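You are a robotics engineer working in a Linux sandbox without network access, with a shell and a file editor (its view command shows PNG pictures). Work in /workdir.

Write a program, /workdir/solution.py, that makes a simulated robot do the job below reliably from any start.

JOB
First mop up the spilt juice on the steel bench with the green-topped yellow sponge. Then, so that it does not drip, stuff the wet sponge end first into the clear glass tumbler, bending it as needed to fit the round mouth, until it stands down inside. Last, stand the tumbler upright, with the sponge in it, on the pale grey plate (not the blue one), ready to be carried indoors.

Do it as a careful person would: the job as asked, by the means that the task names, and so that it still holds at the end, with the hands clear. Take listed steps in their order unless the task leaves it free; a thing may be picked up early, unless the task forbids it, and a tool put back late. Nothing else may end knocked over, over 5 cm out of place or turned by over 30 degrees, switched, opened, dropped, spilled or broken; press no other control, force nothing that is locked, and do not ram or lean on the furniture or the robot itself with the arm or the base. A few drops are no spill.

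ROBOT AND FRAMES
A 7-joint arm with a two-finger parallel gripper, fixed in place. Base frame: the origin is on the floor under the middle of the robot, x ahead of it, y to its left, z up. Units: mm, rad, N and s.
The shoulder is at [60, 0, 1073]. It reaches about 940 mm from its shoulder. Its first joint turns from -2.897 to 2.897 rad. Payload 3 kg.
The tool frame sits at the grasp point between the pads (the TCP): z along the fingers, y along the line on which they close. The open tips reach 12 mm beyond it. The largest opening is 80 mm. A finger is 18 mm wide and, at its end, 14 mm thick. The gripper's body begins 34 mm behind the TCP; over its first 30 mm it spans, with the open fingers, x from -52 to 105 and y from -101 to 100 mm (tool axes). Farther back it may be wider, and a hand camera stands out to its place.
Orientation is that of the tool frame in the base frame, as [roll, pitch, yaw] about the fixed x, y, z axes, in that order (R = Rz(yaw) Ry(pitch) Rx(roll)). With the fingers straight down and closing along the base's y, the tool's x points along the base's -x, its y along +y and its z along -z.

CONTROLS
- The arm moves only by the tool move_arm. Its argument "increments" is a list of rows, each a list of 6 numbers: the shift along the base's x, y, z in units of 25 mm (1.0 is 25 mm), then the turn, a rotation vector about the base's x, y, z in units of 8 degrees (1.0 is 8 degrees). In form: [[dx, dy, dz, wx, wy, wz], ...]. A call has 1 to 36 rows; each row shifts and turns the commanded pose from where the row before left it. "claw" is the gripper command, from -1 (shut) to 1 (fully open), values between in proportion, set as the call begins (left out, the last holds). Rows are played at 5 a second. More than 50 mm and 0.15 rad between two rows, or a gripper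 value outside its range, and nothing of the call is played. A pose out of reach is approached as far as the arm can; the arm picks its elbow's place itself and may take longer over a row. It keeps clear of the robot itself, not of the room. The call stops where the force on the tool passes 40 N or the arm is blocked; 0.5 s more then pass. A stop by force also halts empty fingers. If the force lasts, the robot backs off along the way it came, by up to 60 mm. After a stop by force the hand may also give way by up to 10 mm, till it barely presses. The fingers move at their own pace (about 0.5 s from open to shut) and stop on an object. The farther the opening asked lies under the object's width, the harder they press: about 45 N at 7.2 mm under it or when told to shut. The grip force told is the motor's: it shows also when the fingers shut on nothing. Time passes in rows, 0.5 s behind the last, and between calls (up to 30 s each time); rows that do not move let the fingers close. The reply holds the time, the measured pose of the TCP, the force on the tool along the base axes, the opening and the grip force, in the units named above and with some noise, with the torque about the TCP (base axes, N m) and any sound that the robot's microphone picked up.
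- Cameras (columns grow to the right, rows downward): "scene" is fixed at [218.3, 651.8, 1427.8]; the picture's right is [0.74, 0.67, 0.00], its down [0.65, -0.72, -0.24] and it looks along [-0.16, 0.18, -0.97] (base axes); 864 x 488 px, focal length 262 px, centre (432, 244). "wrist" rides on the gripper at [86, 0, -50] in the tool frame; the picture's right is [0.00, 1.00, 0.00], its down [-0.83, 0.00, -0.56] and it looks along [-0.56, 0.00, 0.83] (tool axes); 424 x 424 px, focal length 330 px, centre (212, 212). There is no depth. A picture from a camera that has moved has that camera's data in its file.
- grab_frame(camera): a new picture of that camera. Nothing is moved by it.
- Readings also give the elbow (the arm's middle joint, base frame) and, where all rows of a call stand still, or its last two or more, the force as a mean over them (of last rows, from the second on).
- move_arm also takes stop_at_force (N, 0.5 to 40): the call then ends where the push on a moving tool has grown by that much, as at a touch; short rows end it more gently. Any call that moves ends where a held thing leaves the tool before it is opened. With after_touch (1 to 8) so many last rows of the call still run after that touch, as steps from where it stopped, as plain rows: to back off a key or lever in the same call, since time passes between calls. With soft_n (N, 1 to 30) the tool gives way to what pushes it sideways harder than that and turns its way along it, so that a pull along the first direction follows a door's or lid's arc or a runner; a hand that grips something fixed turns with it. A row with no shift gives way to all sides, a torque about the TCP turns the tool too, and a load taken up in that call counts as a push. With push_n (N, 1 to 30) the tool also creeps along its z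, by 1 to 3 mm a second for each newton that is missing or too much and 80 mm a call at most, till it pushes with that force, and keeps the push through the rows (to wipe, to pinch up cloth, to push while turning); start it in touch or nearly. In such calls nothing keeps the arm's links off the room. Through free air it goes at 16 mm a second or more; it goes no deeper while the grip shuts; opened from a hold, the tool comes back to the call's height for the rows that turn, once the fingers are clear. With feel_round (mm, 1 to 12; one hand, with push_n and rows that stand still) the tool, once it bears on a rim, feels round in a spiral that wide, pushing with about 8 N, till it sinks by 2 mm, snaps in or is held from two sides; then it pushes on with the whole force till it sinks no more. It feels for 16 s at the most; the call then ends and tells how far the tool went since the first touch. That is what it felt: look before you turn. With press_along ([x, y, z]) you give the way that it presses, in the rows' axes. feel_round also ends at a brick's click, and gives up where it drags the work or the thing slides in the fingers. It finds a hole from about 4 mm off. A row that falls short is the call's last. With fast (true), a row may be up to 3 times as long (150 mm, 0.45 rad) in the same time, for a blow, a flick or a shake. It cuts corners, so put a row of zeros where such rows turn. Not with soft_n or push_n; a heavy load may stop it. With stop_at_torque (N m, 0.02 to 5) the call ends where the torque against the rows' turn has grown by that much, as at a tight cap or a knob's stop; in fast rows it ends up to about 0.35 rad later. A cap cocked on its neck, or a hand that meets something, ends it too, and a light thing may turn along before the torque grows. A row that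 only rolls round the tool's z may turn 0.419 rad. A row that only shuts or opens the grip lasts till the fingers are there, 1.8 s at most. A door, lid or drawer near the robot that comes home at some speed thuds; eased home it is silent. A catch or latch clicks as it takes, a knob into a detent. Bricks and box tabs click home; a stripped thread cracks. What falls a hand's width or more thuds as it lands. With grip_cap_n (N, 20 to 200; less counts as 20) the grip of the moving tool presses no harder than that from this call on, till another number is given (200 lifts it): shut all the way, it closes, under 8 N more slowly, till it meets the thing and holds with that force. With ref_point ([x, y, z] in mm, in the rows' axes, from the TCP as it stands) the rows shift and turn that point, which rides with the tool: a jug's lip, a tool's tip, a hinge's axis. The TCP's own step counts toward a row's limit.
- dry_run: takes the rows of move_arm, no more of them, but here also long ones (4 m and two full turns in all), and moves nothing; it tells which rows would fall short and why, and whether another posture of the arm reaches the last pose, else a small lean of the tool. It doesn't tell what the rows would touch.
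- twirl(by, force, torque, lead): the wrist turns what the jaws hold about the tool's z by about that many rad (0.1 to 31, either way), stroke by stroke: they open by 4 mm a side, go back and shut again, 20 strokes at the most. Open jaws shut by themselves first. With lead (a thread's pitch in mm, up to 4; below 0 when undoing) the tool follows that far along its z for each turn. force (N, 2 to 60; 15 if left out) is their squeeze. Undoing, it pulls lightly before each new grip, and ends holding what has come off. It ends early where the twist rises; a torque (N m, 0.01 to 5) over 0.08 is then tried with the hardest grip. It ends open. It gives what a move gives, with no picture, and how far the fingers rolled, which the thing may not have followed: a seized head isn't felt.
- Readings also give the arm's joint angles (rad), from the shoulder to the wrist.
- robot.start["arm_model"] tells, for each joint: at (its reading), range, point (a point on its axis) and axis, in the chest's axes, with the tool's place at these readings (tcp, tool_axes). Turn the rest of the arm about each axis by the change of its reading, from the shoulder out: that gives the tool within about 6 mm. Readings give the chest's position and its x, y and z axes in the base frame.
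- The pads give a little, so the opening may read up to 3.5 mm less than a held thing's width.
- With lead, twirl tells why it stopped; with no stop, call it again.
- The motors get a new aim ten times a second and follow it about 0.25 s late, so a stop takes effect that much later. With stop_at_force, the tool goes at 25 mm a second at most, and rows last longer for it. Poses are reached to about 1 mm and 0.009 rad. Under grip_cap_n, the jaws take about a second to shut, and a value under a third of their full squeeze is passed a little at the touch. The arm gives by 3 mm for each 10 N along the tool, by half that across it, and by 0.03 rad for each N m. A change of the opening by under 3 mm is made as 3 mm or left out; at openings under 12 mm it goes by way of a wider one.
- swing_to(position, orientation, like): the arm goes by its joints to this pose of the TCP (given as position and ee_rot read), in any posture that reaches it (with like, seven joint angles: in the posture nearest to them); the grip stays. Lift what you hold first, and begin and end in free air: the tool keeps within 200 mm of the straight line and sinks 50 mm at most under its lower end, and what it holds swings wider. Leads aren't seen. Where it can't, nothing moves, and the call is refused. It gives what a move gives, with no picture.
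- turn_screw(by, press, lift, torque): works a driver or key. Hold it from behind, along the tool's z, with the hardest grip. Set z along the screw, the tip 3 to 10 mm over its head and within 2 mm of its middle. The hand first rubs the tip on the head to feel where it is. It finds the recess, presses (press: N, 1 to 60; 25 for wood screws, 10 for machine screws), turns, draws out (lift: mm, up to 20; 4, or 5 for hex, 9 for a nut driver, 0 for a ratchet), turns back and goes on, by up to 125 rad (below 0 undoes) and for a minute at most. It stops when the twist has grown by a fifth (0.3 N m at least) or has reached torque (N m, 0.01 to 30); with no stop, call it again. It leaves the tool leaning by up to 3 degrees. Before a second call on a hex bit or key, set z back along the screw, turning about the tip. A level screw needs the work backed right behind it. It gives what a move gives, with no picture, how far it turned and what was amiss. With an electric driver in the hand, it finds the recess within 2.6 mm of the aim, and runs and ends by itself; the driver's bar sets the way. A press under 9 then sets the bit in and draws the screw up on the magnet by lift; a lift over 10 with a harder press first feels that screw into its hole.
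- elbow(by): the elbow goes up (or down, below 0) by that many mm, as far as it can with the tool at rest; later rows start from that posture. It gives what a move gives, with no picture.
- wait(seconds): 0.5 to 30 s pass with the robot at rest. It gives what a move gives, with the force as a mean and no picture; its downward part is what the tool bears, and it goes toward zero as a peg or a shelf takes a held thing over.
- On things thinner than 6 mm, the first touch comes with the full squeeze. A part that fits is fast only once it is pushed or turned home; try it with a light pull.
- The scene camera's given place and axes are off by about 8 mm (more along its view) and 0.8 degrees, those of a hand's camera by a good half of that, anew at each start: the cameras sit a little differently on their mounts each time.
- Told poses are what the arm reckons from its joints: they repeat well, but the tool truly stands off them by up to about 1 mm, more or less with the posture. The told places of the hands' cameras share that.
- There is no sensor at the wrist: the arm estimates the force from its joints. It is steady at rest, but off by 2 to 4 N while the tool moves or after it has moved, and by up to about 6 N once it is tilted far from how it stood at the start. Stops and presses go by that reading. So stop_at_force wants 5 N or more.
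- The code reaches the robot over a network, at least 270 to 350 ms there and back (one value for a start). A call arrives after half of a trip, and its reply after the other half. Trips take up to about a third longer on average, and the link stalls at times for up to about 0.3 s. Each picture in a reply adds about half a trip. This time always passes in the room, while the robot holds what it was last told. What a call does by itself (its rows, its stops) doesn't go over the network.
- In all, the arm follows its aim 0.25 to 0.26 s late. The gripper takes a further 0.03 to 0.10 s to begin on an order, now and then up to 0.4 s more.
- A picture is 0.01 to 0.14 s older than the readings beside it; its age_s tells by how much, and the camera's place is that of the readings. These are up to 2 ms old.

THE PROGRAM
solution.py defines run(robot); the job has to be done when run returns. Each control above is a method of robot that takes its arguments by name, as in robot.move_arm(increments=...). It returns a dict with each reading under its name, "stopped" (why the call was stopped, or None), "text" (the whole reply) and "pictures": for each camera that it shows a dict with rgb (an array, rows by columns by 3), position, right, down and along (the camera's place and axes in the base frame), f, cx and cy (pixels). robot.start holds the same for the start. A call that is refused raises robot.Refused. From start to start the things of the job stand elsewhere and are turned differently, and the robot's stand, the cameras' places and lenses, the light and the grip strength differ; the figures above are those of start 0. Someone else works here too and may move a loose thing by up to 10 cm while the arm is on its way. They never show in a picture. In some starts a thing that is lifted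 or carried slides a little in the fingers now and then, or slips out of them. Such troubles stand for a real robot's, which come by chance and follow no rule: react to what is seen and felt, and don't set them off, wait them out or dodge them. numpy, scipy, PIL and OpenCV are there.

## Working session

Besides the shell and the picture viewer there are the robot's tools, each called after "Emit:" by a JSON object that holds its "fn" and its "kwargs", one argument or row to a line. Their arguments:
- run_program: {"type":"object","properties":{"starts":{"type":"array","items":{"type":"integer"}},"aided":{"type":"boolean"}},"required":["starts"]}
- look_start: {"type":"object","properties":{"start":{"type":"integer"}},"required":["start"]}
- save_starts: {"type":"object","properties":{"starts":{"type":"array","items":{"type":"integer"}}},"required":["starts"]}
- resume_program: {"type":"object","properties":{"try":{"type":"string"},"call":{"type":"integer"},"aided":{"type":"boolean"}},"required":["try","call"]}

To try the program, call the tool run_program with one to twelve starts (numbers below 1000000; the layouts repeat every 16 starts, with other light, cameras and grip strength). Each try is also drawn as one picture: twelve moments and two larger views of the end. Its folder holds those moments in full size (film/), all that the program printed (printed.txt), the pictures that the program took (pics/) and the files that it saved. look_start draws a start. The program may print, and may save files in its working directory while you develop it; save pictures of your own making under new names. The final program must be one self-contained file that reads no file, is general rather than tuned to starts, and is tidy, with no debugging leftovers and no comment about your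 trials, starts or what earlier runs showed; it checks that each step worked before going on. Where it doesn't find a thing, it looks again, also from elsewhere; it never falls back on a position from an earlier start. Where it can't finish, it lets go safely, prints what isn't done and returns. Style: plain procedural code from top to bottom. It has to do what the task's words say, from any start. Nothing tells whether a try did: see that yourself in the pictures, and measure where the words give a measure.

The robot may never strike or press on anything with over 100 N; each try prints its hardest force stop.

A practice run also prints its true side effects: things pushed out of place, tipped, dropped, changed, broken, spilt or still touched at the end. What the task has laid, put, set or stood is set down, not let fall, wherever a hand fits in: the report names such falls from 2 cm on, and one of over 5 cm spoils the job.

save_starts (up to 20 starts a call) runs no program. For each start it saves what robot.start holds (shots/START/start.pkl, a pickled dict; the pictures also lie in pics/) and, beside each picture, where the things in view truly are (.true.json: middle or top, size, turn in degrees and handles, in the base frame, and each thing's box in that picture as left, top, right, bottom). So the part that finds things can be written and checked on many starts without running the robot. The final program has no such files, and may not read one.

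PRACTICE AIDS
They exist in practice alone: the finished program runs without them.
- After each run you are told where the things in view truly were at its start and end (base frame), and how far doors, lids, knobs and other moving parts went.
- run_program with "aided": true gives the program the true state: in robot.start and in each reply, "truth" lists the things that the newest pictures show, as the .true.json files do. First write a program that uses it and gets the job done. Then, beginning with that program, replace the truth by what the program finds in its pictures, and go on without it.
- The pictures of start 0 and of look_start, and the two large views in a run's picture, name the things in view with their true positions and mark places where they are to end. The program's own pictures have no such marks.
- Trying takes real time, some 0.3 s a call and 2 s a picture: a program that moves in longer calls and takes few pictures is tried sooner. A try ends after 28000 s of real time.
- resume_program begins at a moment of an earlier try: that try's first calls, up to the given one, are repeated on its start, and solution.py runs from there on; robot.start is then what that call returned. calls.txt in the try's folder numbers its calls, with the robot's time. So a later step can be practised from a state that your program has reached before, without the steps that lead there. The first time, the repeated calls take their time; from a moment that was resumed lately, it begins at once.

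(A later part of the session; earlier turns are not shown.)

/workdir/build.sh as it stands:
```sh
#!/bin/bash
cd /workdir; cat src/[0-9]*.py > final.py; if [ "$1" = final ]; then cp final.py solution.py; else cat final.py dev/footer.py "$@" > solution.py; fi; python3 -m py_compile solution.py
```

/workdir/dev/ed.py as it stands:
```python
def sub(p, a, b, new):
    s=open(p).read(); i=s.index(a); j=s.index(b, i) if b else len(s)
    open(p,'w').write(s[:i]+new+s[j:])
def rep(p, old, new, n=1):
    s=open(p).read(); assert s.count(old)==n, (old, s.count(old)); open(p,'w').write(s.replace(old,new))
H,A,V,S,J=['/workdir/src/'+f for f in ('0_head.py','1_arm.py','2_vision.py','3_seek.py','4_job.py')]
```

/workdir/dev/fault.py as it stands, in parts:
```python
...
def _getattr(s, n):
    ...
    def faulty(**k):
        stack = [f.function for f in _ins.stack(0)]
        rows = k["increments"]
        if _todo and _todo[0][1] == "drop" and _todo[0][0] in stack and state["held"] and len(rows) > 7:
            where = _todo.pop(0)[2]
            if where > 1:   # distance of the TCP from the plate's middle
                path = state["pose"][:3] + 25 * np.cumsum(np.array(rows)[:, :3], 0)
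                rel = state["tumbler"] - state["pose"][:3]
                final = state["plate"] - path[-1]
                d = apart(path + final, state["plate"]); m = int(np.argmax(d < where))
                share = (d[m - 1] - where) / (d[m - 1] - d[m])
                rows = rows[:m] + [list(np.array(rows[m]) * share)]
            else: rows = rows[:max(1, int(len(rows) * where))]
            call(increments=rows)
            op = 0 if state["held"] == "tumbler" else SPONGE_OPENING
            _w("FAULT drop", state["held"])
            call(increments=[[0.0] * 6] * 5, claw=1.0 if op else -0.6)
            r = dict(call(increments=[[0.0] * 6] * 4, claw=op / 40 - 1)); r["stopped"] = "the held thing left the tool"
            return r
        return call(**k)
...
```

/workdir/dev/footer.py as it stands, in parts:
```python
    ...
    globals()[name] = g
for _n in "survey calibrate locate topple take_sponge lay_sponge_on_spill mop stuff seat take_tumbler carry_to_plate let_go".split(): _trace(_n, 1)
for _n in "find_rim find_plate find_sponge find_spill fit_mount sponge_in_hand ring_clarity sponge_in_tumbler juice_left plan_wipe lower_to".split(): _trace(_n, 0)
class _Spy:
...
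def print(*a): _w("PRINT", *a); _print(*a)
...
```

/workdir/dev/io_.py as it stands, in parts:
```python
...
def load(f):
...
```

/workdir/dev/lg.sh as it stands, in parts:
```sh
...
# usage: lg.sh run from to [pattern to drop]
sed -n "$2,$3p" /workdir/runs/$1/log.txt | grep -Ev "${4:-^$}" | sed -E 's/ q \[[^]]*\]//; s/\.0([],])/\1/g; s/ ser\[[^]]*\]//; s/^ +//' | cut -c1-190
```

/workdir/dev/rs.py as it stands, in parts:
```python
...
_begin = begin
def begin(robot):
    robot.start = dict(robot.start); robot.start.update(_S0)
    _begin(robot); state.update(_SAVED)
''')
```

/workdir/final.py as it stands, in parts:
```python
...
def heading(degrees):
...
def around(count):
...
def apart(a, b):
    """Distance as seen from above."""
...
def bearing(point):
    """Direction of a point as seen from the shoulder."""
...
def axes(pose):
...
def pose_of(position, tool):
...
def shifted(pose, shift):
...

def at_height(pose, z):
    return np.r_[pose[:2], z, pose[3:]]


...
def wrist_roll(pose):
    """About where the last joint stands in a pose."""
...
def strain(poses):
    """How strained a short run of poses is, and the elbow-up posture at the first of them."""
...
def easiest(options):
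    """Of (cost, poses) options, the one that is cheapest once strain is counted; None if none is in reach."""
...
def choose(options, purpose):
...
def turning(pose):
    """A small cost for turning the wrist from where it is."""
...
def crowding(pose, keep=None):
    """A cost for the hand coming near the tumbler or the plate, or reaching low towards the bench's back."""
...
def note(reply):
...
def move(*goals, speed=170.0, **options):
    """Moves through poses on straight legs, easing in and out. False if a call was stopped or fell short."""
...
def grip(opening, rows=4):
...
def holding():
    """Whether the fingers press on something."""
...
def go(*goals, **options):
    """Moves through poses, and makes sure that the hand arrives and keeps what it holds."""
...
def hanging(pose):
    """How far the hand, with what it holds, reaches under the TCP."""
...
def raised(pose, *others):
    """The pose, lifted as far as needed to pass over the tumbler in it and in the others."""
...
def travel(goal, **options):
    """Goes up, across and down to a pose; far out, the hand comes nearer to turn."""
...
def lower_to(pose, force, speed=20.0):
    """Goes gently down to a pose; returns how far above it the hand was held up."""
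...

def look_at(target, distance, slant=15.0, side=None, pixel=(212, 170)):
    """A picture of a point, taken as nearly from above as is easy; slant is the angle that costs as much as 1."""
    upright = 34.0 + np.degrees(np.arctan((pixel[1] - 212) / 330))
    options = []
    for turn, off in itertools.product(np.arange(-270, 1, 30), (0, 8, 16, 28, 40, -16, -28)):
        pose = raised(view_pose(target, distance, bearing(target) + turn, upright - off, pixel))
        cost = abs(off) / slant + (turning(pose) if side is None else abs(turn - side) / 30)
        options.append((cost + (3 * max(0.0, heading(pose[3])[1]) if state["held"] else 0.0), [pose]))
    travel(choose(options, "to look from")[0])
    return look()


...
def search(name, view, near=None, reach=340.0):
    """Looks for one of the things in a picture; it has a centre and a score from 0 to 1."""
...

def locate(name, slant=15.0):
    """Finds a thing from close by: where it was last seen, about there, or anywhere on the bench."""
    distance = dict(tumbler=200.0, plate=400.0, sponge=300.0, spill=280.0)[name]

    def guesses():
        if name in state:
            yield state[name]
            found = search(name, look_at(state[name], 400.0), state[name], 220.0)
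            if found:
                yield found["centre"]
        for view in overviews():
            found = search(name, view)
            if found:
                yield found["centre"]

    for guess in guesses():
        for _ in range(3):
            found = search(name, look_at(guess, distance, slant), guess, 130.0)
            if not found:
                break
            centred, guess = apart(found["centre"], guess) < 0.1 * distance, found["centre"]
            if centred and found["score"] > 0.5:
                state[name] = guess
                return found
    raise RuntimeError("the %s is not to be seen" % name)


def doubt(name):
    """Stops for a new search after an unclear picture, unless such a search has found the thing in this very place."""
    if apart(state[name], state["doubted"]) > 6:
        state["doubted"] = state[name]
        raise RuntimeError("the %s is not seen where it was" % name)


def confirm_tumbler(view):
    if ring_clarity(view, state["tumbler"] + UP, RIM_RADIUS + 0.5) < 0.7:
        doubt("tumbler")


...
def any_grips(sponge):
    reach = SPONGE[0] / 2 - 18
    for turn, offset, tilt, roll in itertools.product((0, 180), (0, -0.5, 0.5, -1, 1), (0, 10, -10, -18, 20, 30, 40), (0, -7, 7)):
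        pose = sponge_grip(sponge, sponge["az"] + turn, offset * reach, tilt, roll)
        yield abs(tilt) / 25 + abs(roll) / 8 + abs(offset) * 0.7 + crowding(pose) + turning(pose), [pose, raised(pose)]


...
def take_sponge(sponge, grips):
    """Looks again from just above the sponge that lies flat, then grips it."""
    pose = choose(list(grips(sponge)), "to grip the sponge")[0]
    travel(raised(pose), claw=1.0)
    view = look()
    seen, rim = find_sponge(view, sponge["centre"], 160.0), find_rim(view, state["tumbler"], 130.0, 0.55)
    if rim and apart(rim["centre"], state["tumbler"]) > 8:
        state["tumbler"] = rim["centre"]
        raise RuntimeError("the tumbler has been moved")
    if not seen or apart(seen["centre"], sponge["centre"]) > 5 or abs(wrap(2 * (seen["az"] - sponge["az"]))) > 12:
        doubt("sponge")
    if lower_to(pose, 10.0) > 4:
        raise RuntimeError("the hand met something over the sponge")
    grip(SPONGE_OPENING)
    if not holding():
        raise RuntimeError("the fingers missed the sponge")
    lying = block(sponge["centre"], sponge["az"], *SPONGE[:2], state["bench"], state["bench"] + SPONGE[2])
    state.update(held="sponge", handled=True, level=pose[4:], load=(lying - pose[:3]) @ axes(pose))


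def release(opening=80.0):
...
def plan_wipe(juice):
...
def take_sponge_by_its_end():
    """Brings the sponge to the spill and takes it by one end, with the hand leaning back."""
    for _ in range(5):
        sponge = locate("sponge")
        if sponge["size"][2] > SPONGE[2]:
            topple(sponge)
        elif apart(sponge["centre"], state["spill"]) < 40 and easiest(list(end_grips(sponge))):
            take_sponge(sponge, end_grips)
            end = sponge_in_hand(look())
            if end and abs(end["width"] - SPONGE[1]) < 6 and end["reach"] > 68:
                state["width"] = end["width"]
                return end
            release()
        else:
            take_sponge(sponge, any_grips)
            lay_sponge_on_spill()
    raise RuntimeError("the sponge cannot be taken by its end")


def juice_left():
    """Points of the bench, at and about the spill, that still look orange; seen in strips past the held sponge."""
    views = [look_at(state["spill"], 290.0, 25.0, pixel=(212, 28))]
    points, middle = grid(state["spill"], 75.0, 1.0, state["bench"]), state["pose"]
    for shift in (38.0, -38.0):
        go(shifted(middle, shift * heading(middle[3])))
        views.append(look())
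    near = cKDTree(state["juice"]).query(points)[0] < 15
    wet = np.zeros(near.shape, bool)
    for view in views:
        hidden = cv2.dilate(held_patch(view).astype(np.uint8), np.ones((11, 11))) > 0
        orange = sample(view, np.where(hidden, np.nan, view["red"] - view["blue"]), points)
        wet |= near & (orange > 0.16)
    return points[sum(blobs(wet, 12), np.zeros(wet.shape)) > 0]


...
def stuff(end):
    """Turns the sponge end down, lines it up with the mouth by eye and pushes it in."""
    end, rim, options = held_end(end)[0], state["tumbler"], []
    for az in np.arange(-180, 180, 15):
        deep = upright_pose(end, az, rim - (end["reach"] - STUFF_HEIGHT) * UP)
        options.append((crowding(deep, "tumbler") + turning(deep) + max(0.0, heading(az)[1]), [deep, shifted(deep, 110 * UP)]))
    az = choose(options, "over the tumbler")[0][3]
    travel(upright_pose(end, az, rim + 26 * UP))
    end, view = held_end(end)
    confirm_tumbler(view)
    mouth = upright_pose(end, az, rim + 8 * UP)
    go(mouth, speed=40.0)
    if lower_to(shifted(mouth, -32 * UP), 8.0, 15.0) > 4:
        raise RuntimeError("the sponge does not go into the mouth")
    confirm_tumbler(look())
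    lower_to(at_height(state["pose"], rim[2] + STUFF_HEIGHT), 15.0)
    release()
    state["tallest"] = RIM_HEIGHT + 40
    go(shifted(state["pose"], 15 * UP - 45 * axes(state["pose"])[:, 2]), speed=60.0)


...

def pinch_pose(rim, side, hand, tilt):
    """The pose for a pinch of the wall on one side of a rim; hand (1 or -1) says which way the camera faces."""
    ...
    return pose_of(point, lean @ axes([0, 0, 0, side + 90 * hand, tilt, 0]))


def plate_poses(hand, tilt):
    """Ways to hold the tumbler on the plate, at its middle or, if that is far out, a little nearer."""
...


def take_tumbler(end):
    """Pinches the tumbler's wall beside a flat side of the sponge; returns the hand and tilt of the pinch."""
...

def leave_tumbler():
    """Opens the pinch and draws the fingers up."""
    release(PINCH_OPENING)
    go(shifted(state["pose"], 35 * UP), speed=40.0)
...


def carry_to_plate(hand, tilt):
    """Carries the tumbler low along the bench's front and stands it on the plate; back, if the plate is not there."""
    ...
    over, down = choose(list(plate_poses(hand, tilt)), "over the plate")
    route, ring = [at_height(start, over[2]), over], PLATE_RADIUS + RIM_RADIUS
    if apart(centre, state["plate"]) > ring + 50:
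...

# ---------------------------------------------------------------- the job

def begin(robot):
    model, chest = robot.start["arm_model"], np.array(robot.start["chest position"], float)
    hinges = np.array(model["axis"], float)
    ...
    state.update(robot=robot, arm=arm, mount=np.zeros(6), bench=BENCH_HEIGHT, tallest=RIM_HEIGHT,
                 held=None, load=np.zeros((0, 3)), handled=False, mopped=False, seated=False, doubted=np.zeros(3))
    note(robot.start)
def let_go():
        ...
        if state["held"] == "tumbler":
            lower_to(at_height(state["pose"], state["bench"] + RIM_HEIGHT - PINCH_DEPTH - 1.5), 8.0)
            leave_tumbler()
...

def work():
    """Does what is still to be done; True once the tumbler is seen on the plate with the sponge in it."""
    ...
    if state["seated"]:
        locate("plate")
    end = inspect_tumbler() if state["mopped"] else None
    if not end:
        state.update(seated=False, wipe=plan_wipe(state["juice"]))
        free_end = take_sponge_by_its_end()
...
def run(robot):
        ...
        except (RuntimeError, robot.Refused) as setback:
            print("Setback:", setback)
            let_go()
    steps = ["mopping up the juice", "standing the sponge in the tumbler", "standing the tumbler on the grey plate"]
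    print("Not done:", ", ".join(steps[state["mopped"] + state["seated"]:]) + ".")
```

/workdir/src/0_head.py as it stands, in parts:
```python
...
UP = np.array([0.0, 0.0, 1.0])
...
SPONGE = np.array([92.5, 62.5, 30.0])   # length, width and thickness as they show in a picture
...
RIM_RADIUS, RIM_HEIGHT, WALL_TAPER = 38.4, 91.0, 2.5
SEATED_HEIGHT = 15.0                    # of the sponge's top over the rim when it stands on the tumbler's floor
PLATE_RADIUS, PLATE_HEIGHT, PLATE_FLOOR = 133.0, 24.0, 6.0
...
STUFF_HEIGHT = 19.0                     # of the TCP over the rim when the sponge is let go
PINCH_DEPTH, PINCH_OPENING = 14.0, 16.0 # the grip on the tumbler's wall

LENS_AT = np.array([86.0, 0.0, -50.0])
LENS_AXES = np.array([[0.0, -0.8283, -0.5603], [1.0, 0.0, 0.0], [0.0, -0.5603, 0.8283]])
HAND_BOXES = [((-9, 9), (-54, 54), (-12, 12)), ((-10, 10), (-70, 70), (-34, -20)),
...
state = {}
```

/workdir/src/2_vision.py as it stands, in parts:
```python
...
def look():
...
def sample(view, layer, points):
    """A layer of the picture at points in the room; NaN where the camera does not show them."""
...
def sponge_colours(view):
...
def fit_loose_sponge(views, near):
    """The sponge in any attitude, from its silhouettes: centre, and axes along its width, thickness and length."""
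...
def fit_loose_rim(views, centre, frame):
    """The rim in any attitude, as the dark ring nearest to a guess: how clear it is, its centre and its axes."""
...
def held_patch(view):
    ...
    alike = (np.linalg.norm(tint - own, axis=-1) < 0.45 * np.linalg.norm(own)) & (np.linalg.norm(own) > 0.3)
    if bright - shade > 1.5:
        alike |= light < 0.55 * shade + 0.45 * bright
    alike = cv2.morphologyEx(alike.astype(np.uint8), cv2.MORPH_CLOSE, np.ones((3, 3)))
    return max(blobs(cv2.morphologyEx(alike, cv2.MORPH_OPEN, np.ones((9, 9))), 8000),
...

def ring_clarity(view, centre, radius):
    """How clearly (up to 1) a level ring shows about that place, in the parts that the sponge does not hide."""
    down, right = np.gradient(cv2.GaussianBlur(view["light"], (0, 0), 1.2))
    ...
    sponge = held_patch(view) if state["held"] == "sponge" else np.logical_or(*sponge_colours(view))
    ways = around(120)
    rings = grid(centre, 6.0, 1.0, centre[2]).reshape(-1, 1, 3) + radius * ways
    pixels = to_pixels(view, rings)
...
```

View /workdir/pics/m.png

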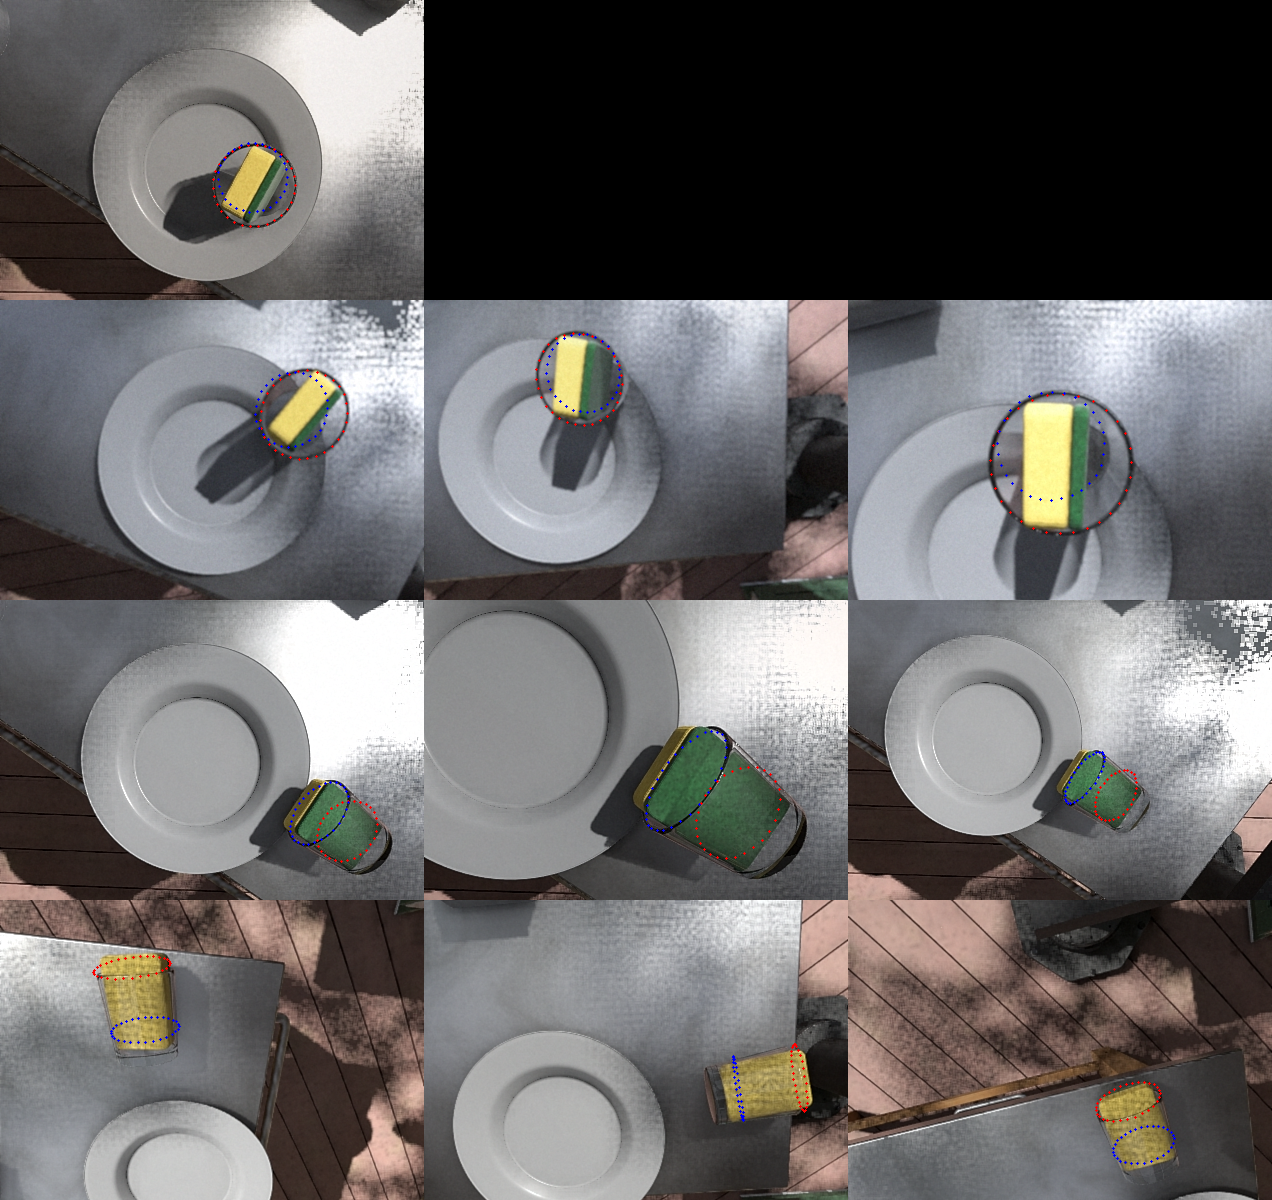

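```bash
cd /workdir && python3 - <<'E'
import sys; sys.path.insert(0,'dev')
from ed import *
rep(H,'''PINCH_DEPTH, PINCH_OPENING = 14.0, 16.0 # the grip on the tumbler's wall
''','''PINCH_DEPTH, PINCH_OPENING = 14.0, 16.0 # the grip on the tumbler's wall
WAIST, WAIST_OFFSET = 48.0, 6.0         # the grip round a fallen tumbler: way from its foot and from its axis
STAND_TILT = 70.0                       # from here a tumbler rights itself
''')
# held sponge that is yellow side up
rep(V,'''    if bright - shade > 1.5:
        alike |= light < 0.55 * shade + 0.45 * bright
''','''    yellow = sponge_colours(view)[1]
    if bright - shade > 1.5:
        alike |= light < 0.55 * shade + 0.45 * bright
    elif yellow[middle].mean() > 0.2:
        alike |= yellow
''')
rep(J,'''        orange = sample(view, np.where(hidden, np.nan, view["red"] - view["blue"]), points)
        wet |= near & (orange > 0.16)
''','''        orange = np.where(hidden | (view["red"] < -0.25 * view["blue"]), 0.0, view["red"] - view["blue"])
        wet |= near & (sample(view, orange, points) > 0.16)
''')
rep(S,'''def look_at(target, distance, slant=15.0, side=None, pixel=(212, 170)):
    """A picture of a point, taken as nearly from above as is easy; slant is the angle that costs as much as 1."""''',
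'''def look_at(target, distance, slack=15.0, side=None, pixel=(212, 170), slant=0.0):
    """A picture of a point, from as near to that slant off the vertical as is easy; slack is the angle that costs 1."""''')
rep(S,'cost = abs(off) / slant +','cost = abs(off - slant) / slack +')
rep(S,'def locate(name, slant=15.0)','def locate(name, slack=15.0)')
rep(S,'look_at(guess, distance, slant)','look_at(guess, distance, slack)')
rep(S,'''def doubt(name):''','''def locate_fallen_tumbler():
    """The tumbler in any attitude, found by the sponge in it: its rim's centre and its axes; None if it is unclear."""
    state["sponge"] = np.r_[state["tumbler"][:2], state["bench"] + SPONGE[2]]
    near = np.r_[locate("sponge")["centre"][:2], state["bench"] + 55]
    views = [look_at(near, 230.0, side=side, slant=28.0) for side in (-270, -180, -90, 0)]
    centre, frame = fit_loose_sponge(views, near)
    fits = [fit_loose_rim(views, centre + sign * (SPONGE[0] / 2 - SEATED_HEIGHT) * frame[:, 2], frame * [1, sign, sign])
            for sign in (1, -1)]
    clarity, rim, frame = max(fits, key=lambda fit: fit[0])
    return (rim, frame) if clarity > 0.3 and frame[2, 2] > -0.4 else None


def doubt(name):''')
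# grips that were blocked
rep(J,'''        yield abs(tilt) / 25 + abs(roll) / 8 + abs(offset) * 0.7 + crowding(pose) + turning(pose), [pose, raised(pose)]''',
'''        blocked = sum(max(0.0, 4 - apart(pose, other) / 8) for other in state["blocked"])
        yield abs(tilt) / 25 + abs(roll) / 8 + abs(offset) * 0.7 + blocked + crowding(pose) + turning(pose), [pose, raised(pose)]''')
rep(J,'''        raise RuntimeError("the hand met something over the sponge")''','''        state["blocked"].append(pose)
        raise RuntimeError("the hand met something over the sponge")''')
sub(J,'def pinch_pose','def plate_poses','''def pinch_pose(rim, side, hand, tilt, lean=np.eye(3)):
    """The pose for a pinch of the wall on one side of a rim; hand (1 or -1) says which way the camera faces."""
    taper = Rotation.from_rotvec(heading(side + 90) * WALL_TAPER, degrees=True).as_matrix()
    offset = (RIM_RADIUS - 0.8) * heading(side) - (PINCH_DEPTH - abs(tilt) / 5) * UP
    return pose_of(rim + lean @ offset, lean @ taper @ axes([0, 0, 0, side + 90 * hand, tilt, 0]))


''')
sub(J,'def take_tumbler','def leave_tumbler','''def take_tumbler(end, lean=np.eye(3)):
    """Pinches the tumbler's wall beside a flat side of the sponge; returns the side, hand and tilt of the pinch."""
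    options = []
    for hand, tilt in itertools.product((1, -1), (0, 12, -12, 22, -22, 32)):
        if options and abs(tilt) / 12 > min(option[0] for option in options):
            continue
        there = easiest(list(plate_poses(hand, tilt)))
        for side in (end["across"], end["across"] + 180) if there else ():
            pose = pinch_pose(state["tumbler"], side, hand, tilt, lean)
            strained = strain([pose, raised(pose)])[0]
            if strained < 1:
                swing = abs(wrist_roll(pose) - wrist_roll(there[1][0])) / 4
                narrow = (end["top"] - state["tumbler"]) @ lean @ heading(side) / 6
                options.append((abs(tilt) / 12 + there[0] + 3 * strained + swing + narrow + crowding(pose, "tumbler"), side, hand, tilt))
    if not options:
        raise RuntimeError("no grip on the tumbler reaches the plate")
    _, side, hand, tilt = min(options)
    pose = pinch_pose(state["tumbler"], side, hand, tilt, lean)
    astride = shifted(pose, 1.5 * heading(side))
    travel(shifted(astride, 65 * lean @ UP), claw=PINCH_OPENING / 40.0 - 1.0)
    confirm_tumbler(look(), lean)
    if lower_to(astride, 16.0) > 5:
        raise RuntimeError("the fingers do not get over the tumbler's wall")
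    go(pose, speed=20.0)
    grip(0.0, 6)
    if not holding() or state["reply"]["opening"] > 9:
        release(PINCH_OPENING)
        raise RuntimeError("the fingers missed the tumbler's wall")
    state["held"] = "tumbler"
    return side, hand, tilt


''')
rep(J,'def carry_to_plate(hand, tilt):','def carry_to_plate(side, hand, tilt):')
rep(J,'route, ring = [at_height(start, over[2]), over],','route, ring = [at_height(pinch_pose(centre, side, hand, tilt), over[2]), over],')
rep(J,'''

# ---------------------------------------------------------------- the job
''','''

def stand_up(rim, axis):
    """Grips the lying tumbler round its waist, turns it mouth up and lets it right itself where the spill was."""
    az, rise = np.degrees([np.arctan2(axis[1], axis[0]), np.arcsin(axis[2])])
    grips, stands = [], []
    for roll in (0, -12, 12, -24, 24):
        pose = np.r_[rim - (RIM_HEIGHT - WAIST) * axis, az, rise, roll]
        pose = shifted(pose, -WAIST_OFFSET * axes(pose)[:, 2])
        grips.append((abs(roll) / 12 + crowding(pose, "tumbler"), [pose, shifted(pose, -70 * axes(pose)[:, 2])]))
    pose, over = choose(grips, "to grip the fallen tumbler")
    rings = [(RIM_RADIUS - 3) * around(24)[:, ::-1] + [along - WAIST, 0, WAIST_OFFSET] for along in (0, RIM_HEIGHT)]
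    travel(over, claw=1.0)
    if lower_to(pose, 12.0, 15.0) > 6:
        raise RuntimeError("the fingers do not get round the fallen tumbler")
    grip(0.0, 6)
    if not holding() or state["reply"]["opening"] < 1.7 * RIM_RADIUS:
        release()
        raise RuntimeError("the fingers missed the fallen tumbler")
    state.update(held="fallen tumbler", load=np.vstack(rings), tallest=PLATE_HEIGHT)
    for turn in range(-90, 91, 15):
        down = np.r_[state["spill"], bearing(state["spill"]) + turn, STAND_TILT, 0]
        down = shifted(down, hanging(down) * UP + 20 * heading(down[3]))
        stands.append((crowding(down, "tumbler") + turning(down) + abs(turn) / 180, [down, shifted(down, -70 * axes(down)[:, 2])]))
    down, clear = choose(stands, "to stand the tumbler up")
    travel(shifted(down, 20 * UP), speed=80.0)
    lower_to(shifted(down, -12 * UP), 6.0, 12.0)
    state["tumbler"] = state["spill"] + RIM_HEIGHT * UP
    release()
    go(clear, speed=20.0)


def recover_tumbler():
    """Looks how the tumbler came to rest after a setback, and sets it upright if it leans or lies."""
    found = locate_fallen_tumbler()
    if found:
        state["tumbler"], frame = found
        lean = Rotation.align_vectors([frame[:, 2]], [UP])[0].as_matrix()
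        if lean[2, 2] < np.cos(np.radians(45)):
            stand_up(state["tumbler"], frame[:, 2])
        elif lean[2, 2] < np.cos(np.radians(5)):
            across = lean.T @ frame[:, 1]
            carry_to_plate(*take_tumbler(dict(top=state["tumbler"], across=np.degrees(np.arctan2(across[1], across[0]))), lean))


# ---------------------------------------------------------------- the job
''')
rep(S,'''def confirm_tumbler(view):
    if ring_clarity(view, state["tumbler"] + UP, RIM_RADIUS + 0.5) < 0.7:''','''def confirm_tumbler(view, lean=np.eye(3)):
    if ring_clarity(view, state["tumbler"] + UP, RIM_RADIUS + 0.5, lean) < 0.7:''')
rep(V,'''def ring_clarity(view, centre, radius):
    """How clearly (up to 1) a level ring shows''','''def ring_clarity(view, centre, radius, lean=np.eye(3)):
    """How clearly (up to 1) a ring shows''')
rep(V,'''    ways = around(120)
    rings = grid''','''    ways = around(120) @ lean.T
    rings = grid''')
E
grep -n '"held"\|tallest' src/*.py
```

```text
src/1_arm.py:193:    if state["held"] and not holding():
src/1_arm.py:194:        name = state["held"]
src/1_arm.py:195:        state.update({"held": None, "load": np.zeros((0, 3)), name: np.r_[state["pose"][:2], state[name][2]]})
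src/1_arm.py:214:    floor = state["bench"] + state["tallest"] + 18
src/2_vision.py:322:    sponge = held_patch(view) if state["held"] == "sponge" else np.logical_or(*sponge_colours(view))
src/3_seek.py:20:        options.append((cost + (3 * max(0.0, heading(pose[3])[1]) if state["held"] else 0.0), [pose]))
src/4_job.py:189:    state["tallest"] = RIM_HEIGHT + 40
src/4_job.py:265:    state["held"] = "tumbler"
src/4_job.py:313:    state.update(held="fallen tumbler", load=np.vstack(rings), tallest=PLATE_HEIGHT)
src/4_job.py:348:    state.update(robot=robot, arm=arm, mount=np.zeros(6), bench=BENCH_HEIGHT, tallest=RIM_HEIGHT,
src/4_job.py:356:        if state["held"] == "tumbler":
src/4_job.py:359:        elif state["held"]:
src/4_job.py:363:        if state["held"]:
src/4_job.py:387:        state["tallest"] = RIM_HEIGHT + SEATED_HEIGHT + PLATE_FLOOR
```

```bash
cd /workdir && python3 - <<'E'
import sys; sys.path.insert(0,'dev')
from ed import *
sub(J,'def stand_up','def recover_tumbler','''def stand_up(rim, axis):
    """Grips the lying tumbler round its waist, turns it mouth up and lets it right itself where the spill was."""
    az, rise = np.degrees([np.arctan2(axis[1], axis[0]), np.arcsin(axis[2])])
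    grips, stands, tilt = [], [], np.radians(STAND_TILT)
    for roll in (0, -12, 12, -24, 24):
        pose = np.r_[rim - (RIM_HEIGHT - WAIST) * axis, az, rise, roll]
        pose = shifted(pose, -WAIST_OFFSET * axes(pose)[:, 2])
        grips.append((abs(roll) / 12 + crowding(pose, "tumbler"), [pose, backed(pose, 70)]))
    pose, over = choose(grips, "to grip the fallen tumbler")
    for way in bearing(state["spill"]) + np.arange(-90, 91, 15):
        down = np.r_[state["spill"] + 20 * heading(way) + (WAIST * np.sin(tilt) + RIM_RADIUS * np.cos(tilt)) * UP, way, STAND_TILT, 0]
        swing = abs(wrist_roll(down) - wrist_roll(pose)) / 6
        stands.append((crowding(down, "tumbler") + swing, [down, shifted(down, 40 * UP), backed(down, 70)]))
    down, above, clear = choose(stands, "to stand the tumbler up")
    travel(over, claw=1.0)
    if lower_to(pose, 12.0, 15.0) > 6:
        raise RuntimeError("the fingers do not get round the fallen tumbler")
    grip(0.0, 6)
    if not holding() or state["reply"]["opening"] < 1.7 * RIM_RADIUS:
        release()
        raise RuntimeError("the fingers missed the fallen tumbler")
    state["held"] = "tumbler"
    go(shifted(pose, 50 * UP), above, speed=80.0)
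    lower_to(shifted(down, -12 * UP), 6.0, 12.0)
    state["tumbler"] = state["spill"] + RIM_HEIGHT * UP
    release()
    go(clear, speed=20.0)


''')
rep(A,'''def at_height(pose, z):''','''def backed(pose, distance):
    """The pose, drawn back along the fingers."""
    return shifted(pose, -distance * axes(pose)[:, 2])


def at_height(pose, z):''')
rep(J,'pose = shifted(pose, -WAIST_OFFSET * axes(pose)[:, 2])\n        grips','pose = backed(pose, WAIST_OFFSET)\n        grips')
rep(J,'''        pose = np.r_[rim - (RIM_HEIGHT - WAIST) * axis, az, rise, roll]
        pose = backed(pose, WAIST_OFFSET)
''','''        pose = backed(np.r_[rim - (RIM_HEIGHT - WAIST) * axis, az, rise, roll], WAIST_OFFSET)
''')
rep(J,'go(shifted(state["pose"], 15 * UP - 45 * axes(state["pose"])[:, 2]), speed=60.0)','go(shifted(backed(state["pose"], 45), 15 * UP), speed=60.0)')
rep(J,'''    """Opens the pinch and draws the fingers up."""
    release(PINCH_OPENING)''','''    """Opens the fingers a little and draws them up."""
    release(min(80.0, state["reply"]["opening"] + 12))''')
rep(J,'''at_height(state["pose"], state["bench"] + RIM_HEIGHT - PINCH_DEPTH - 1.5), 8.0)''','''at_height(state["pose"], state["bench"] + RIM_RADIUS), 8.0)''')
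rep(J,'''        state["tallest"] = RIM_HEIGHT + SEATED_HEIGHT + PLATE_FLOOR
''','')
rep(J,'state.update(held="sponge", handled=True,','state.update(held="sponge", handled=True, seated=False,')
rep(J,'state.update(seated=False, wipe=plan_wipe(state["juice"]))','state["wipe"] = plan_wipe(state["juice"])')
rep(J,'''        sponge = locate("sponge")
        if sponge["size"]''','''        sponge = locate("sponge")
        if apart(sponge["centre"], state["tumbler"]) < RIM_RADIUS + 7:
            raise RuntimeError("the sponge is askew in the tumbler")
        if sponge["size"]''')
rep(J,'def work():','def work(upset):')
rep(J,'''        locate("plate")
    end =''','''        locate("plate")
        if upset:
            recover_tumbler()
    end =''')
rep(J,'doubted=np.zeros(3))','doubted=np.zeros(3), blocked=[])')
rep(J,'''    begin(robot)
    for _ in range(16):
        try:
            if work():
                print("Done: the juice is mopped up and the tumbler stands on the grey plate with the sponge in it.")
                return
''','''    begin(robot)
    upset = False
    for _ in range(20):
        try:
            if work(upset):
                print("Done: the juice is mopped up and the tumbler stands on the grey plate with the sponge in it.")
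                return
            upset = False
''')
rep(J,'''            print("Setback:", setback)
''','''            print("Setback:", setback)
            upset = not upset
''')
rep('dev/footer.py','survey calibrate locate topple','survey calibrate locate stand_up recover_tumbler topple')
rep('dev/footer.py','find_rim find_plate','fit_loose_sponge fit_loose_rim find_rim find_plate')
rep('dev/fault.py','''r["stopped"] = "the held thing left the tool"''','''r["stopped"] = "the held thing left the tool"; r["gripper_force"] = 0.0''')
rep('dev/rs.py',"state.update(_SAVED)\n","state.update(_SAVED); state.update(held=None, load=np.zeros((0, 3)), tallest=131.0)\n_work = work; _first = [True]\ndef work(upset):\n    if _first: upset = _first.pop()\n    return _work(upset)\n")
E
for r in 48 49 54 55; do grep -A4 -E "FAULT drop tumbler|tumbler slipped" runs/014_start$r/log.txt | cut -c1-110; done; grep -n "" runs/014_start55/calls.txt | sed -n '88,100p' | cut -c1-120; grep -E "c(89|9[0-9]) " runs/014_start55/log.txt | cut -c1-100
```

```text
 FAULT drop tumbler
 c96 move_arm n=5 t=245.3 [26.0, 673.4, 978.2] az4 tl-0 F [-1.5, 0.4, 0.3] op 16.3 gf 0.4 q [1.3, 0.5, 0.4, 1.
 c97 move_arm n=4 t=247.2 [26.1, 673.3, 978.2] az4 tl0 F [-0.7, 1.2, 0.6] op 3.2 gf 35.2 q [1.3, 0.5, 0.4, 1.7
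PRINT Setback: the arm did not get there: the held thing left the tool
> let_go t=247.2 
 FAULT drop tumbler
 c112 move_arm n=5 t=292.6 [217.7, 635.3, 977.4] az-7 tl-0 F [-1.5, 1.5, 1.3] op 15.9 gf 0.9 q [0.5, 0.7, 1.0,
 c113 move_arm n=4 t=294.5 [217.8, 635.1, 977.4] az-7 tl0 F [-0.7, 0.2, 0.9] op 4.3 gf 36.0 q [0.5, 0.7, 1.0, 
PRINT Setback: the arm did not get there: the held thing left the tool
> let_go t=294.5 
PRINT Setback: the tumbler slipped out of the fingers
> let_go t=249.3 
 c105 move_arm n=4 t=250.9 [6.8, 654.8, 1003.8] az5 tl-0 F [2.2, -0.6, 1.6] op 0.0 gf 32.2 q [1.3, 0.4, 0.4, 1
> locate t=250.9 (plate)
 c106 move_arm n=12 t=254.2 [-53.3, 713.5, 1201.0] az35 tl27 F [1.9, -0.9, 1.2] op 0.0 gf 32.2 q [1.5, 0.5, 0.
 FAULT drop tumbler
 c96 move_arm n=5 t=230.0 [82.4, 567.5, 978.1] az1 tl-0 F [-3.1, -1.0, -1.3] op 16.4 gf 0.1 q [0.9, 0.2, 0.6, 
 c97 move_arm n=4 t=231.8 [81.1, 568.2, 978.5] az1 tl-0 F [-4.7, 0.4, -0.3] op 4.0 gf 22.9 q [0.9, 0.2, 0.6, 2
PRINT Setback: the arm did not get there: the held thing left the tool
> let_go t=231.8 
88:88 210.7 s move_arm
89:89 211.0 s grab_frame
90:90 214.7 s move_arm
91:91 215.1 s grab_frame
92:92 219.9 s move_arm
93:93 221.4 s move_arm
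94:94 223.6 s move_arm
95:95 228.0 s move_arm
96:96 230.0 s move_arm
97:97 231.8 s move_arm
98:98 233.6 s move_arm
99:99 236.3 s move_arm
100:100 238.5 s move_arm
 c89 look #31 spo[282.0, 518.0, 919.0] tum[282.0, 518.0, 906.0] ser[45.0, 747.0, 872.0]
 c90 move_arm n=13 t=214.7 [298.4, 483.4, 1004.1] az24 tl-0 F [-0.9, 2.0, -1.5] op 15.8 gf 0.0 q [0.
 c91 look #32 spo[282.0, 518.0, 919.0] tum[282.0, 518.0, 906.0] ser[45.0, 747.0, 872.0]
 c92 move_arm n=19 t=219.9 [299.2, 481.5, 938.1] az24 tl0 F [-2.5, 0.9, 0.9] op 15.5 gf 0.1 q [0.6, 
 c93 move_arm n=3 t=221.4 [296.8, 484.1, 937.8] az24 tl0 F [-1.2, -0.9, 0.1] op 15.5 gf 0.0 q [0.7, 
 c94 move_arm n=6 t=223.6 [297.1, 484.5, 937.7] az24 tl-0 F [-2.0, 0.8, 0.7] op 3.4 gf 22.9 q [0.6, 
 c95 move_arm n=18 t=228.0 [82.2, 567.8, 977.9] az1 tl-0 F [-2.0, -0.9, -3.2] op 3.4 gf 23.6 q [0.9,
 c96 move_arm n=5 t=230.0 [82.4, 567.5, 978.1] az1 tl-0 F [-3.1, -1.0, -1.3] op 16.4 gf 0.1 q [0.9, 
 c97 move_arm n=4 t=231.8 [81.1, 568.2, 978.5] az1 tl-0 F [-4.7, 0.4, -0.3] op 4.0 gf 22.9 q [0.9, 0
 c98 move_arm n=13 t=233.6 [82.5, 567.5, 976.9] az1 tl0 F [-1.3, -2.8, 3.2] op 4.0 gf 23.6 q [0.9, 0
 c99 move_arm n=4 t=236.3 [82.8, 567.2, 978.8] az1 tl0 F [-3.2, -1.3, -1.9] op 15.8 gf 0.1 q [0.9, 0
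```

```bash
cd /workdir && python3 dev/rs.py 014_start54 36 54 > dev/_st.py && cat >> dev/_st.py <<'E'
def _run(robot):
    begin(robot); state["held"] = "tumbler"
    _ga = _Spy.__getattr__
    real = robot.move_arm
    class R:
        Refused = robot.Refused; start = robot.start; grab_frame = staticmethod(robot.grab_frame)
        @staticmethod
        def move_arm(increments, **k):
            for i in range(0, len(increments), 4):
                r = real(increments=increments[i:i + 4], **k); note(r); look()
                if r["stopped"]: break
            return r
    state["robot"] = R
    try: carry_to_plate(-52.5, 1, 0)
    except RuntimeError as e: print(e)
E
./build.sh dev/_st.py
```

```text
(no output)
```

Emit:
{"fn": "resume_program", "kwargs": {
  "try": "014_start54",
  "call": 103,
  "aided": true
}}

```text
start 54: the program ran to its end; ended at 297 s after 53 calls; force stops 0; side effects: platter was pushed out of place; picture: runs/016_start54/film.png
truly, at the start (base frame, mm): sponge middle [492.0, 497.0, 876.0]; glass top [367.0, 534.0, 872.0], turned 69.0 degrees; tumbler middle [367.0, 534.0, 906.0], turned 69.0 degrees; serving plate middle [-6.0, 745.0, 872.0], turned 0.0 degrees
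truly, at the end (base frame, mm): sponge middle [365.0, 536.0, 920.0]; tumbler middle [365.0, 535.0, 906.0], turned 64.0 degrees; serving plate middle [-31.0, 856.0, 872.0], turned -3.0 degrees; smoker box lid middle [380.0, 736.0, 908.0], turned to -0.0 degrees (shut 0.0, open 110.0); smoker box middle [380.0, 740.0, 883.0], turned 0.0 degrees; clean foil pan middle [595.0, 750.0, 878.0], turned 90.0 degrees
truly, parts that move: smoker box lid turns from 0 (shut) to 110 (open) degrees: -0 at the start, -0 to -0 on the way, -0 at the end
the tumbler did not meet the plate's floor
```

```bash
cd /workdir && sed -E 's/ q \[[^]]*\]//; s/\.0([],])/\1/g; s/^ +//' runs/016_start54/log.txt | cut -c1-170 | head -40
```

```text
> carry_to_plate t=242.7 
c1 move_arm n=4 t=244.4 [386.6, 506.4, 978.4] az38 tl-0 F [2, -1, -0.5] op 4.0 gf 44.4   
c2 look #0 spo[364, 537, 943] tum[365, 536, 929] tilt2 ser[-7, 744, 872]
c3 move_arm n=4 t=246.6 [323.7, 512.9, 978.1] az32 tl-0 F [2.7, 0.7, 0.2] op 3.1 gf 44.5   
c4 look #1 spo[305, 545, 941] tum[305, 544, 927] tilt1 ser[-7, 744, 872]
c5 move_arm n=4 t=248.6 [241.7, 520.1, 978.5] az24 tl-0 F [4, -0.3, -1.7] op 2.8 gf 43.9   
c6 look #2 spo[226, 554, 942] tum[227, 553, 928] tilt2 ser[-7, 744, 872]
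c7 move_arm n=4 t=250.7 [159.5, 528.3, 978] az17 tl-0 F [2.9, -0.5, -0.9] op 2.8 gf 43.9   
c8 look #3 spo[149, 564, 941] tum[149, 563, 928] tilt2 ser[-7, 744, 872]
c9 move_arm n=4 t=252.9 [76.9, 536.7, 977.9] az9 tl-0 F [2.6, -0.2, -1.7] op 2.8 gf 44.3   
c10 look #4 spo[71, 574, 941] tum[71, 573, 928] tilt2 ser[-7, 744, 872]
c11 move_arm n=4 t=255.0 [33.9, 546.7, 978.2] az5 tl-0 F [2.8, -2.2, 0.8] op 3.1 gf 44.2   
c12 look #5 spo[31, 584, 941] tum[30, 582, 927] tilt2 ser[-7, 745, 872]
c13 move_arm n=4 t=257.0 [15, 623.2, 977.3] az5 tl-0 F [1.6, -0.9, -2.8] op 3.4 gf 44.3   
c14 look #6 spo[13, 658, 937] tum[13, 655, 924] tilt7 ser[-22, 816, 873]
c15 move_arm n=4 t=259.1 [-3.5, 699.8, 977.3] az5 tl-0 F [3.2, -2.4, -2.5] op 3.4 gf 43.6   
c16 look #7 spo[-6, 734, 937] tum[-6, 732, 924] tilt7 ser[-39, 892, 873]
c17 move_arm n=1 t=260.6 [-5.4, 706.1, 977.6] az5 tl-0 F [2.6, -2.3, -2.3] op 3.4 gf 43.7   
c18 look #8 spo[-8, 741, 938] tum[-7, 738, 924] tilt7 ser[-41, 899, 873]
c19 look #9 spo[-8, 741, 938] tum[-7, 738, 924] tilt7 ser[-41, 899, 873]
= ring_clarity view#9 0.02
c20 move_arm n=4 t=263.4 [-5.8, 707.3, 971.5] az6 tl-1 F [1, -3, -1.5] op 3.1 gf 43.6 stopped in row 4: the force on the tool changed by as much as was asked; the command
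c21 look #10 spo[-9, 744, 934] tum[-9, 743, 920] tilt2 ser[-44, 906, 873]
c22 move_arm n=4 t=265.5 [-5.8, 706.3, 970.4] az6 tl-0 F [0.4, -0.5, -2] op 3.1 gf 44.4 stopped in row 4: the force on the tool changed by as much as was asked; the comma
c23 look #11 spo[-9, 744, 934] tum[-9, 743, 920] tilt2 ser[-45, 906, 873]
= lower_to  28.82
c24 move_arm n=4 t=267.5 [-4.3, 701.6, 979.1] az5 tl0 F [3.1, 1, -3.4] op 3.1 gf 43.8   
c25 look #12 spo[-7, 739, 942] tum[-6, 737, 928] tilt3 ser[-42, 900, 876] tilt2
c26 move_arm n=4 t=269.6 [14.8, 624.6, 979.2] az5 tl0 F [3, 0.3, -1.4] op 3.1 gf 43.7   
c27 look #13 spo[12, 662, 942] tum[12, 660, 928] tilt3 ser[-31, 856, 872]
c28 move_arm n=4 t=271.6 [33.6, 548.4, 979] az5 tl0 F [1.7, 0.7, -0.4] op 2.8 gf 43.9   
c29 look #14 spo[31, 585, 938] tum[31, 584, 924] tilt3 ser[-31, 856, 872]
c30 move_arm n=4 t=273.7 [77, 537.4, 979.1] az9 tl-0 F [1.6, 1.2, -1.9] op 2.8 gf 44.6   
c31 look #15 spo[72, 574, 938] tum[72, 572, 924] tilt3 ser[-31, 856, 872]
c32 move_arm n=4 t=275.7 [159.4, 530, 979.8] az16 tl0 F [2.1, -1.1, -1.3] op 2.8 gf 43.6   
c33 look #16 spo[149, 566, 939] tum[150, 564, 925] tilt3 ser[-31, 856, 872]
c34 move_arm n=4 t=277.8 [241.8, 521.9, 979.4] az24 tl0 F [1.4, -0.5, -0.9] op 2.8 gf 44.1   
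c35 look #17 spo[228, 556, 938] tum[228, 554, 925] tilt3 ser[-31, 856, 872]
c36 move_arm n=4 t=279.9 [323.8, 513.6, 979.4] az31 tl0 F [1.3, 0.4, -1.2] op 2.8 gf 44.7   
c37 look #18 spo[306, 545, 938] tum[306, 544, 925] tilt3 ser[-31, 856, 872]
```

```bash
cd /workdir && python3 - <<'E'
import glob,re,pickle,numpy as np
for d in sorted(glob.glob('runs/01[1-4]_*')):
    L=open(d+'/log.txt').read().split('\n'); V=pickle.load(open(d+'/views.pkl','rb'))
    for n,l in enumerate(L):
        if '> carry_to_plate' in l:
            g=[x for x in L[n-4:n] if 'move_arm' in x][-1]
            lk=[x for x in L[:n] if ' look #' in x][-1]; T=V[int(re.search(r'#(\d+)',lk).group(1))]['truth'].get('tumbler',{})
            z0=eval(re.search(r'(\[[^\]]*\])',g).group(1))[2]; az=float(re.search(r'az(\S+)',g).group(1))
            nx=L[n+1]; out=''
            if 'left the tool' in nx: out='OUT '+re.search(r'row \d+',nx).group(0)
            elif ' look #' in L[n+2]:
                z1=eval(re.search(r'(\[[^\]]*\])',nx).group(1))[2]; m=re.search(r'tum(\[[^\]]*\])( tilt\d+)?',L[n+2])
                if m: out='slide %.0f%s op %s'%(z1-z0-(eval(m.group(1))[2]-T['centre'][2]),m.group(2) or '',re.search(r'op (\S+)',nx).group(1))
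            else: continue
            print(d[5:],'depth %.0f'%(T['centre'][2]+45-z0),re.search(r'tl\S+',g).group(0),'rel %.0f'%((az-T.get('yaw',0))%360),re.search(r'op \S+ gf \S+',g).group(0),out)
E
```

```text
012_start0 depth 10 tl-0 rel 129 op 3.3 gf 44.6 slide 5 tilt1 op 3.0
012_start1 depth 10 tl-0 rel 48 op 4.0 gf 27.4 slide 12 tilt1 op 3.1
012_start1 depth 9 tl-0 rel 49 op 4.1 gf 27.1 slide 0 tilt1 op 4.0
012_start10 depth 8 tl0 rel 232 op 3.2 gf 28.1 slide 0 tilt1 op 3.2
012_start11 depth 9 tl12 rel 231 op 4.4 gf 29.3 slide 1 tilt1 op 4.1
012_start12 depth 11 tl-12 rel 36 op 4.9 gf 37.3 slide 0 tilt1 op 4.9
012_start2 depth 9 tl-0 rel 288 op 4.1 gf 27.2 slide 1 tilt1 op 3.9
012_start4 depth 11 tl0 rel 325 op 4.8 gf 36.5 slide 1 tilt1 op 4.8
012_start5 depth 10 tl-0 rel 154 op 3.2 gf 21.8 slide -0 tilt1 op 3.2
012_start6 depth 8 tl0 rel 320 op 4.9 gf 43.1 slide 0 tilt1 op 4.6
012_start7 depth 10 tl0 rel 154 op 4.0 gf 25.4 slide 1 tilt1 op 4.0
012_start8 depth 9 tl0 rel 212 op 4.4 gf 36.9 slide 0 tilt1 op 4.4
012_start9 depth 12 tl0 rel 180 op 3.2 gf 31.9 slide -0 tilt1 op 3.2
013_start14 depth 7 tl22 rel 359 op 4.7 gf 32.0 slide 1 tilt1 op 4.6
013_start15 depth 8 tl0 rel 154 op 3.9 gf 24.2 slide 0 tilt1 op 3.7
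013_start16 depth 11 tl-0 rel 309 op 3.4 gf 21.3 slide 1 tilt1 op 3.4
013_start17 depth 10 tl-0 rel 224 op 4.7 gf 41.0 slide 3 tilt1 op 3.1
013_start18 depth 9 tl-0 rel 104 op 3.3 gf 23.4 slide 1 tilt1 op 3.3
013_start19 depth 12 tl-22 rel 26 op 4.5 gf 31.7 slide 2 tilt3 op 4.4
013_start20 depth 10 tl-0 rel 330 op 4.3 gf 24.5 slide 0 tilt1 op 4.3
013_start21 depth 9 tl0 rel 77 op 3.6 gf 35.0 slide 5 tilt1 op 3.1
013_start22 depth 9 tl-0 rel 144 op 5.0 gf 31.1 OUT row 9
013_start22 depth 7 tl-0 rel 325 op 4.7 gf 30.6 OUT row 5
013_start22 depth 8 tl0 rel 326 op 4.3 gf 31.2 OUT row 6
013_start22 depth 8 tl-0 rel 326 op 4.7 gf 30.9 slide 0 tilt1 op 4.7
013_start23 depth 9 tl-0 rel 154 op 3.2 gf 33.6 slide -0 op 3.2
013_start40 depth 8 tl0 rel 212 op 4.8 gf 30.9 slide 1 tilt1 op 4.8
013_start43 depth 8 tl12 rel 231 op 4.1 gf 36.6 slide 2 tilt2 op 3.7
014_start49 depth 30 tl0 rel 51 op 3.8 gf 35.8 slide 0 tilt7 op 3.5
014_start51 depth 9 tl-22 rel 205 op 4.4 gf 31.2 slide 19 tilt8 op 4.2
014_start53 depth 14 tl-0 rel 256 op 3.4 gf 29.6 slide 1 tilt1 op 3.4
014_start53 depth 14 tl1 rel 256 op 3.4 gf 28.8 slide 0 tilt1 op 3.4
014_start54 depth 14 tl-0 rel 327 op 4.7 gf 43.8 slide 0 tilt1 op 4.7
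014_start54 depth 14 tl0 rel 329 op 4.3 gf 44.4 OUT row 30
```

```bash
cd /workdir && python3 dev/rs.py 014_start54 36 54 > dev/_st.py && cat >> dev/_st.py <<'E'
def _run(robot):
    begin(robot); state["held"] = "tumbler"
    p = state["pose"]
    for dz in (3, 6, 10, 15, 25, 41):
        move(shifted(p, dz * UP), speed=15.0); look()
    for k in range(3):
        lower_to(shifted(p, -1.5 * UP), 8.0); release(16.0); lower_to(p, 16.0); look(); grip(0.0, 6)
        move(shifted(p, 41 * UP), speed=110.0); look()
E
./build.sh dev/_st.py
```

```text
(no output)
```

Emit:
{"fn": "resume_program", "kwargs": {
  "try": "014_start54",
  "call": 103,
  "aided": true
}}

```text
start 54: the program ran to its end; ended at 291 s after 33 calls; force stops 0; side effects: glass is still touched; sponge is still touched; picture: runs/017_start54/film.png
truly, at the start (base frame, mm): sponge middle [492.0, 497.0, 876.0]; glass top [367.0, 534.0, 872.0], turned 69.0 degrees; tumbler middle [367.0, 534.0, 906.0], turned 69.0 degrees; serving plate middle [-6.0, 745.0, 872.0], turned 0.0 degrees
truly, at the end (base frame, mm): sponge middle [363.0, 537.0, 958.0]; tumbler middle [363.0, 536.0, 946.0], turned 68.0 degrees; serving plate middle [-7.0, 744.0, 872.0], turned 1.0 degrees; smoker box lid middle [380.0, 736.0, 908.0], turned to -0.0 degrees (shut 0.0, open 110.0); smoker box middle [380.0, 740.0, 883.0], turned 0.0 degrees; clean foil pan middle [595.0, 750.0, 878.0], turned 90.0 degrees
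truly, parts that move: smoker box lid turns from 0 (shut) to 110 (open) degrees: -0 at the start, -0 to -0 on the way, -0 at the end
```

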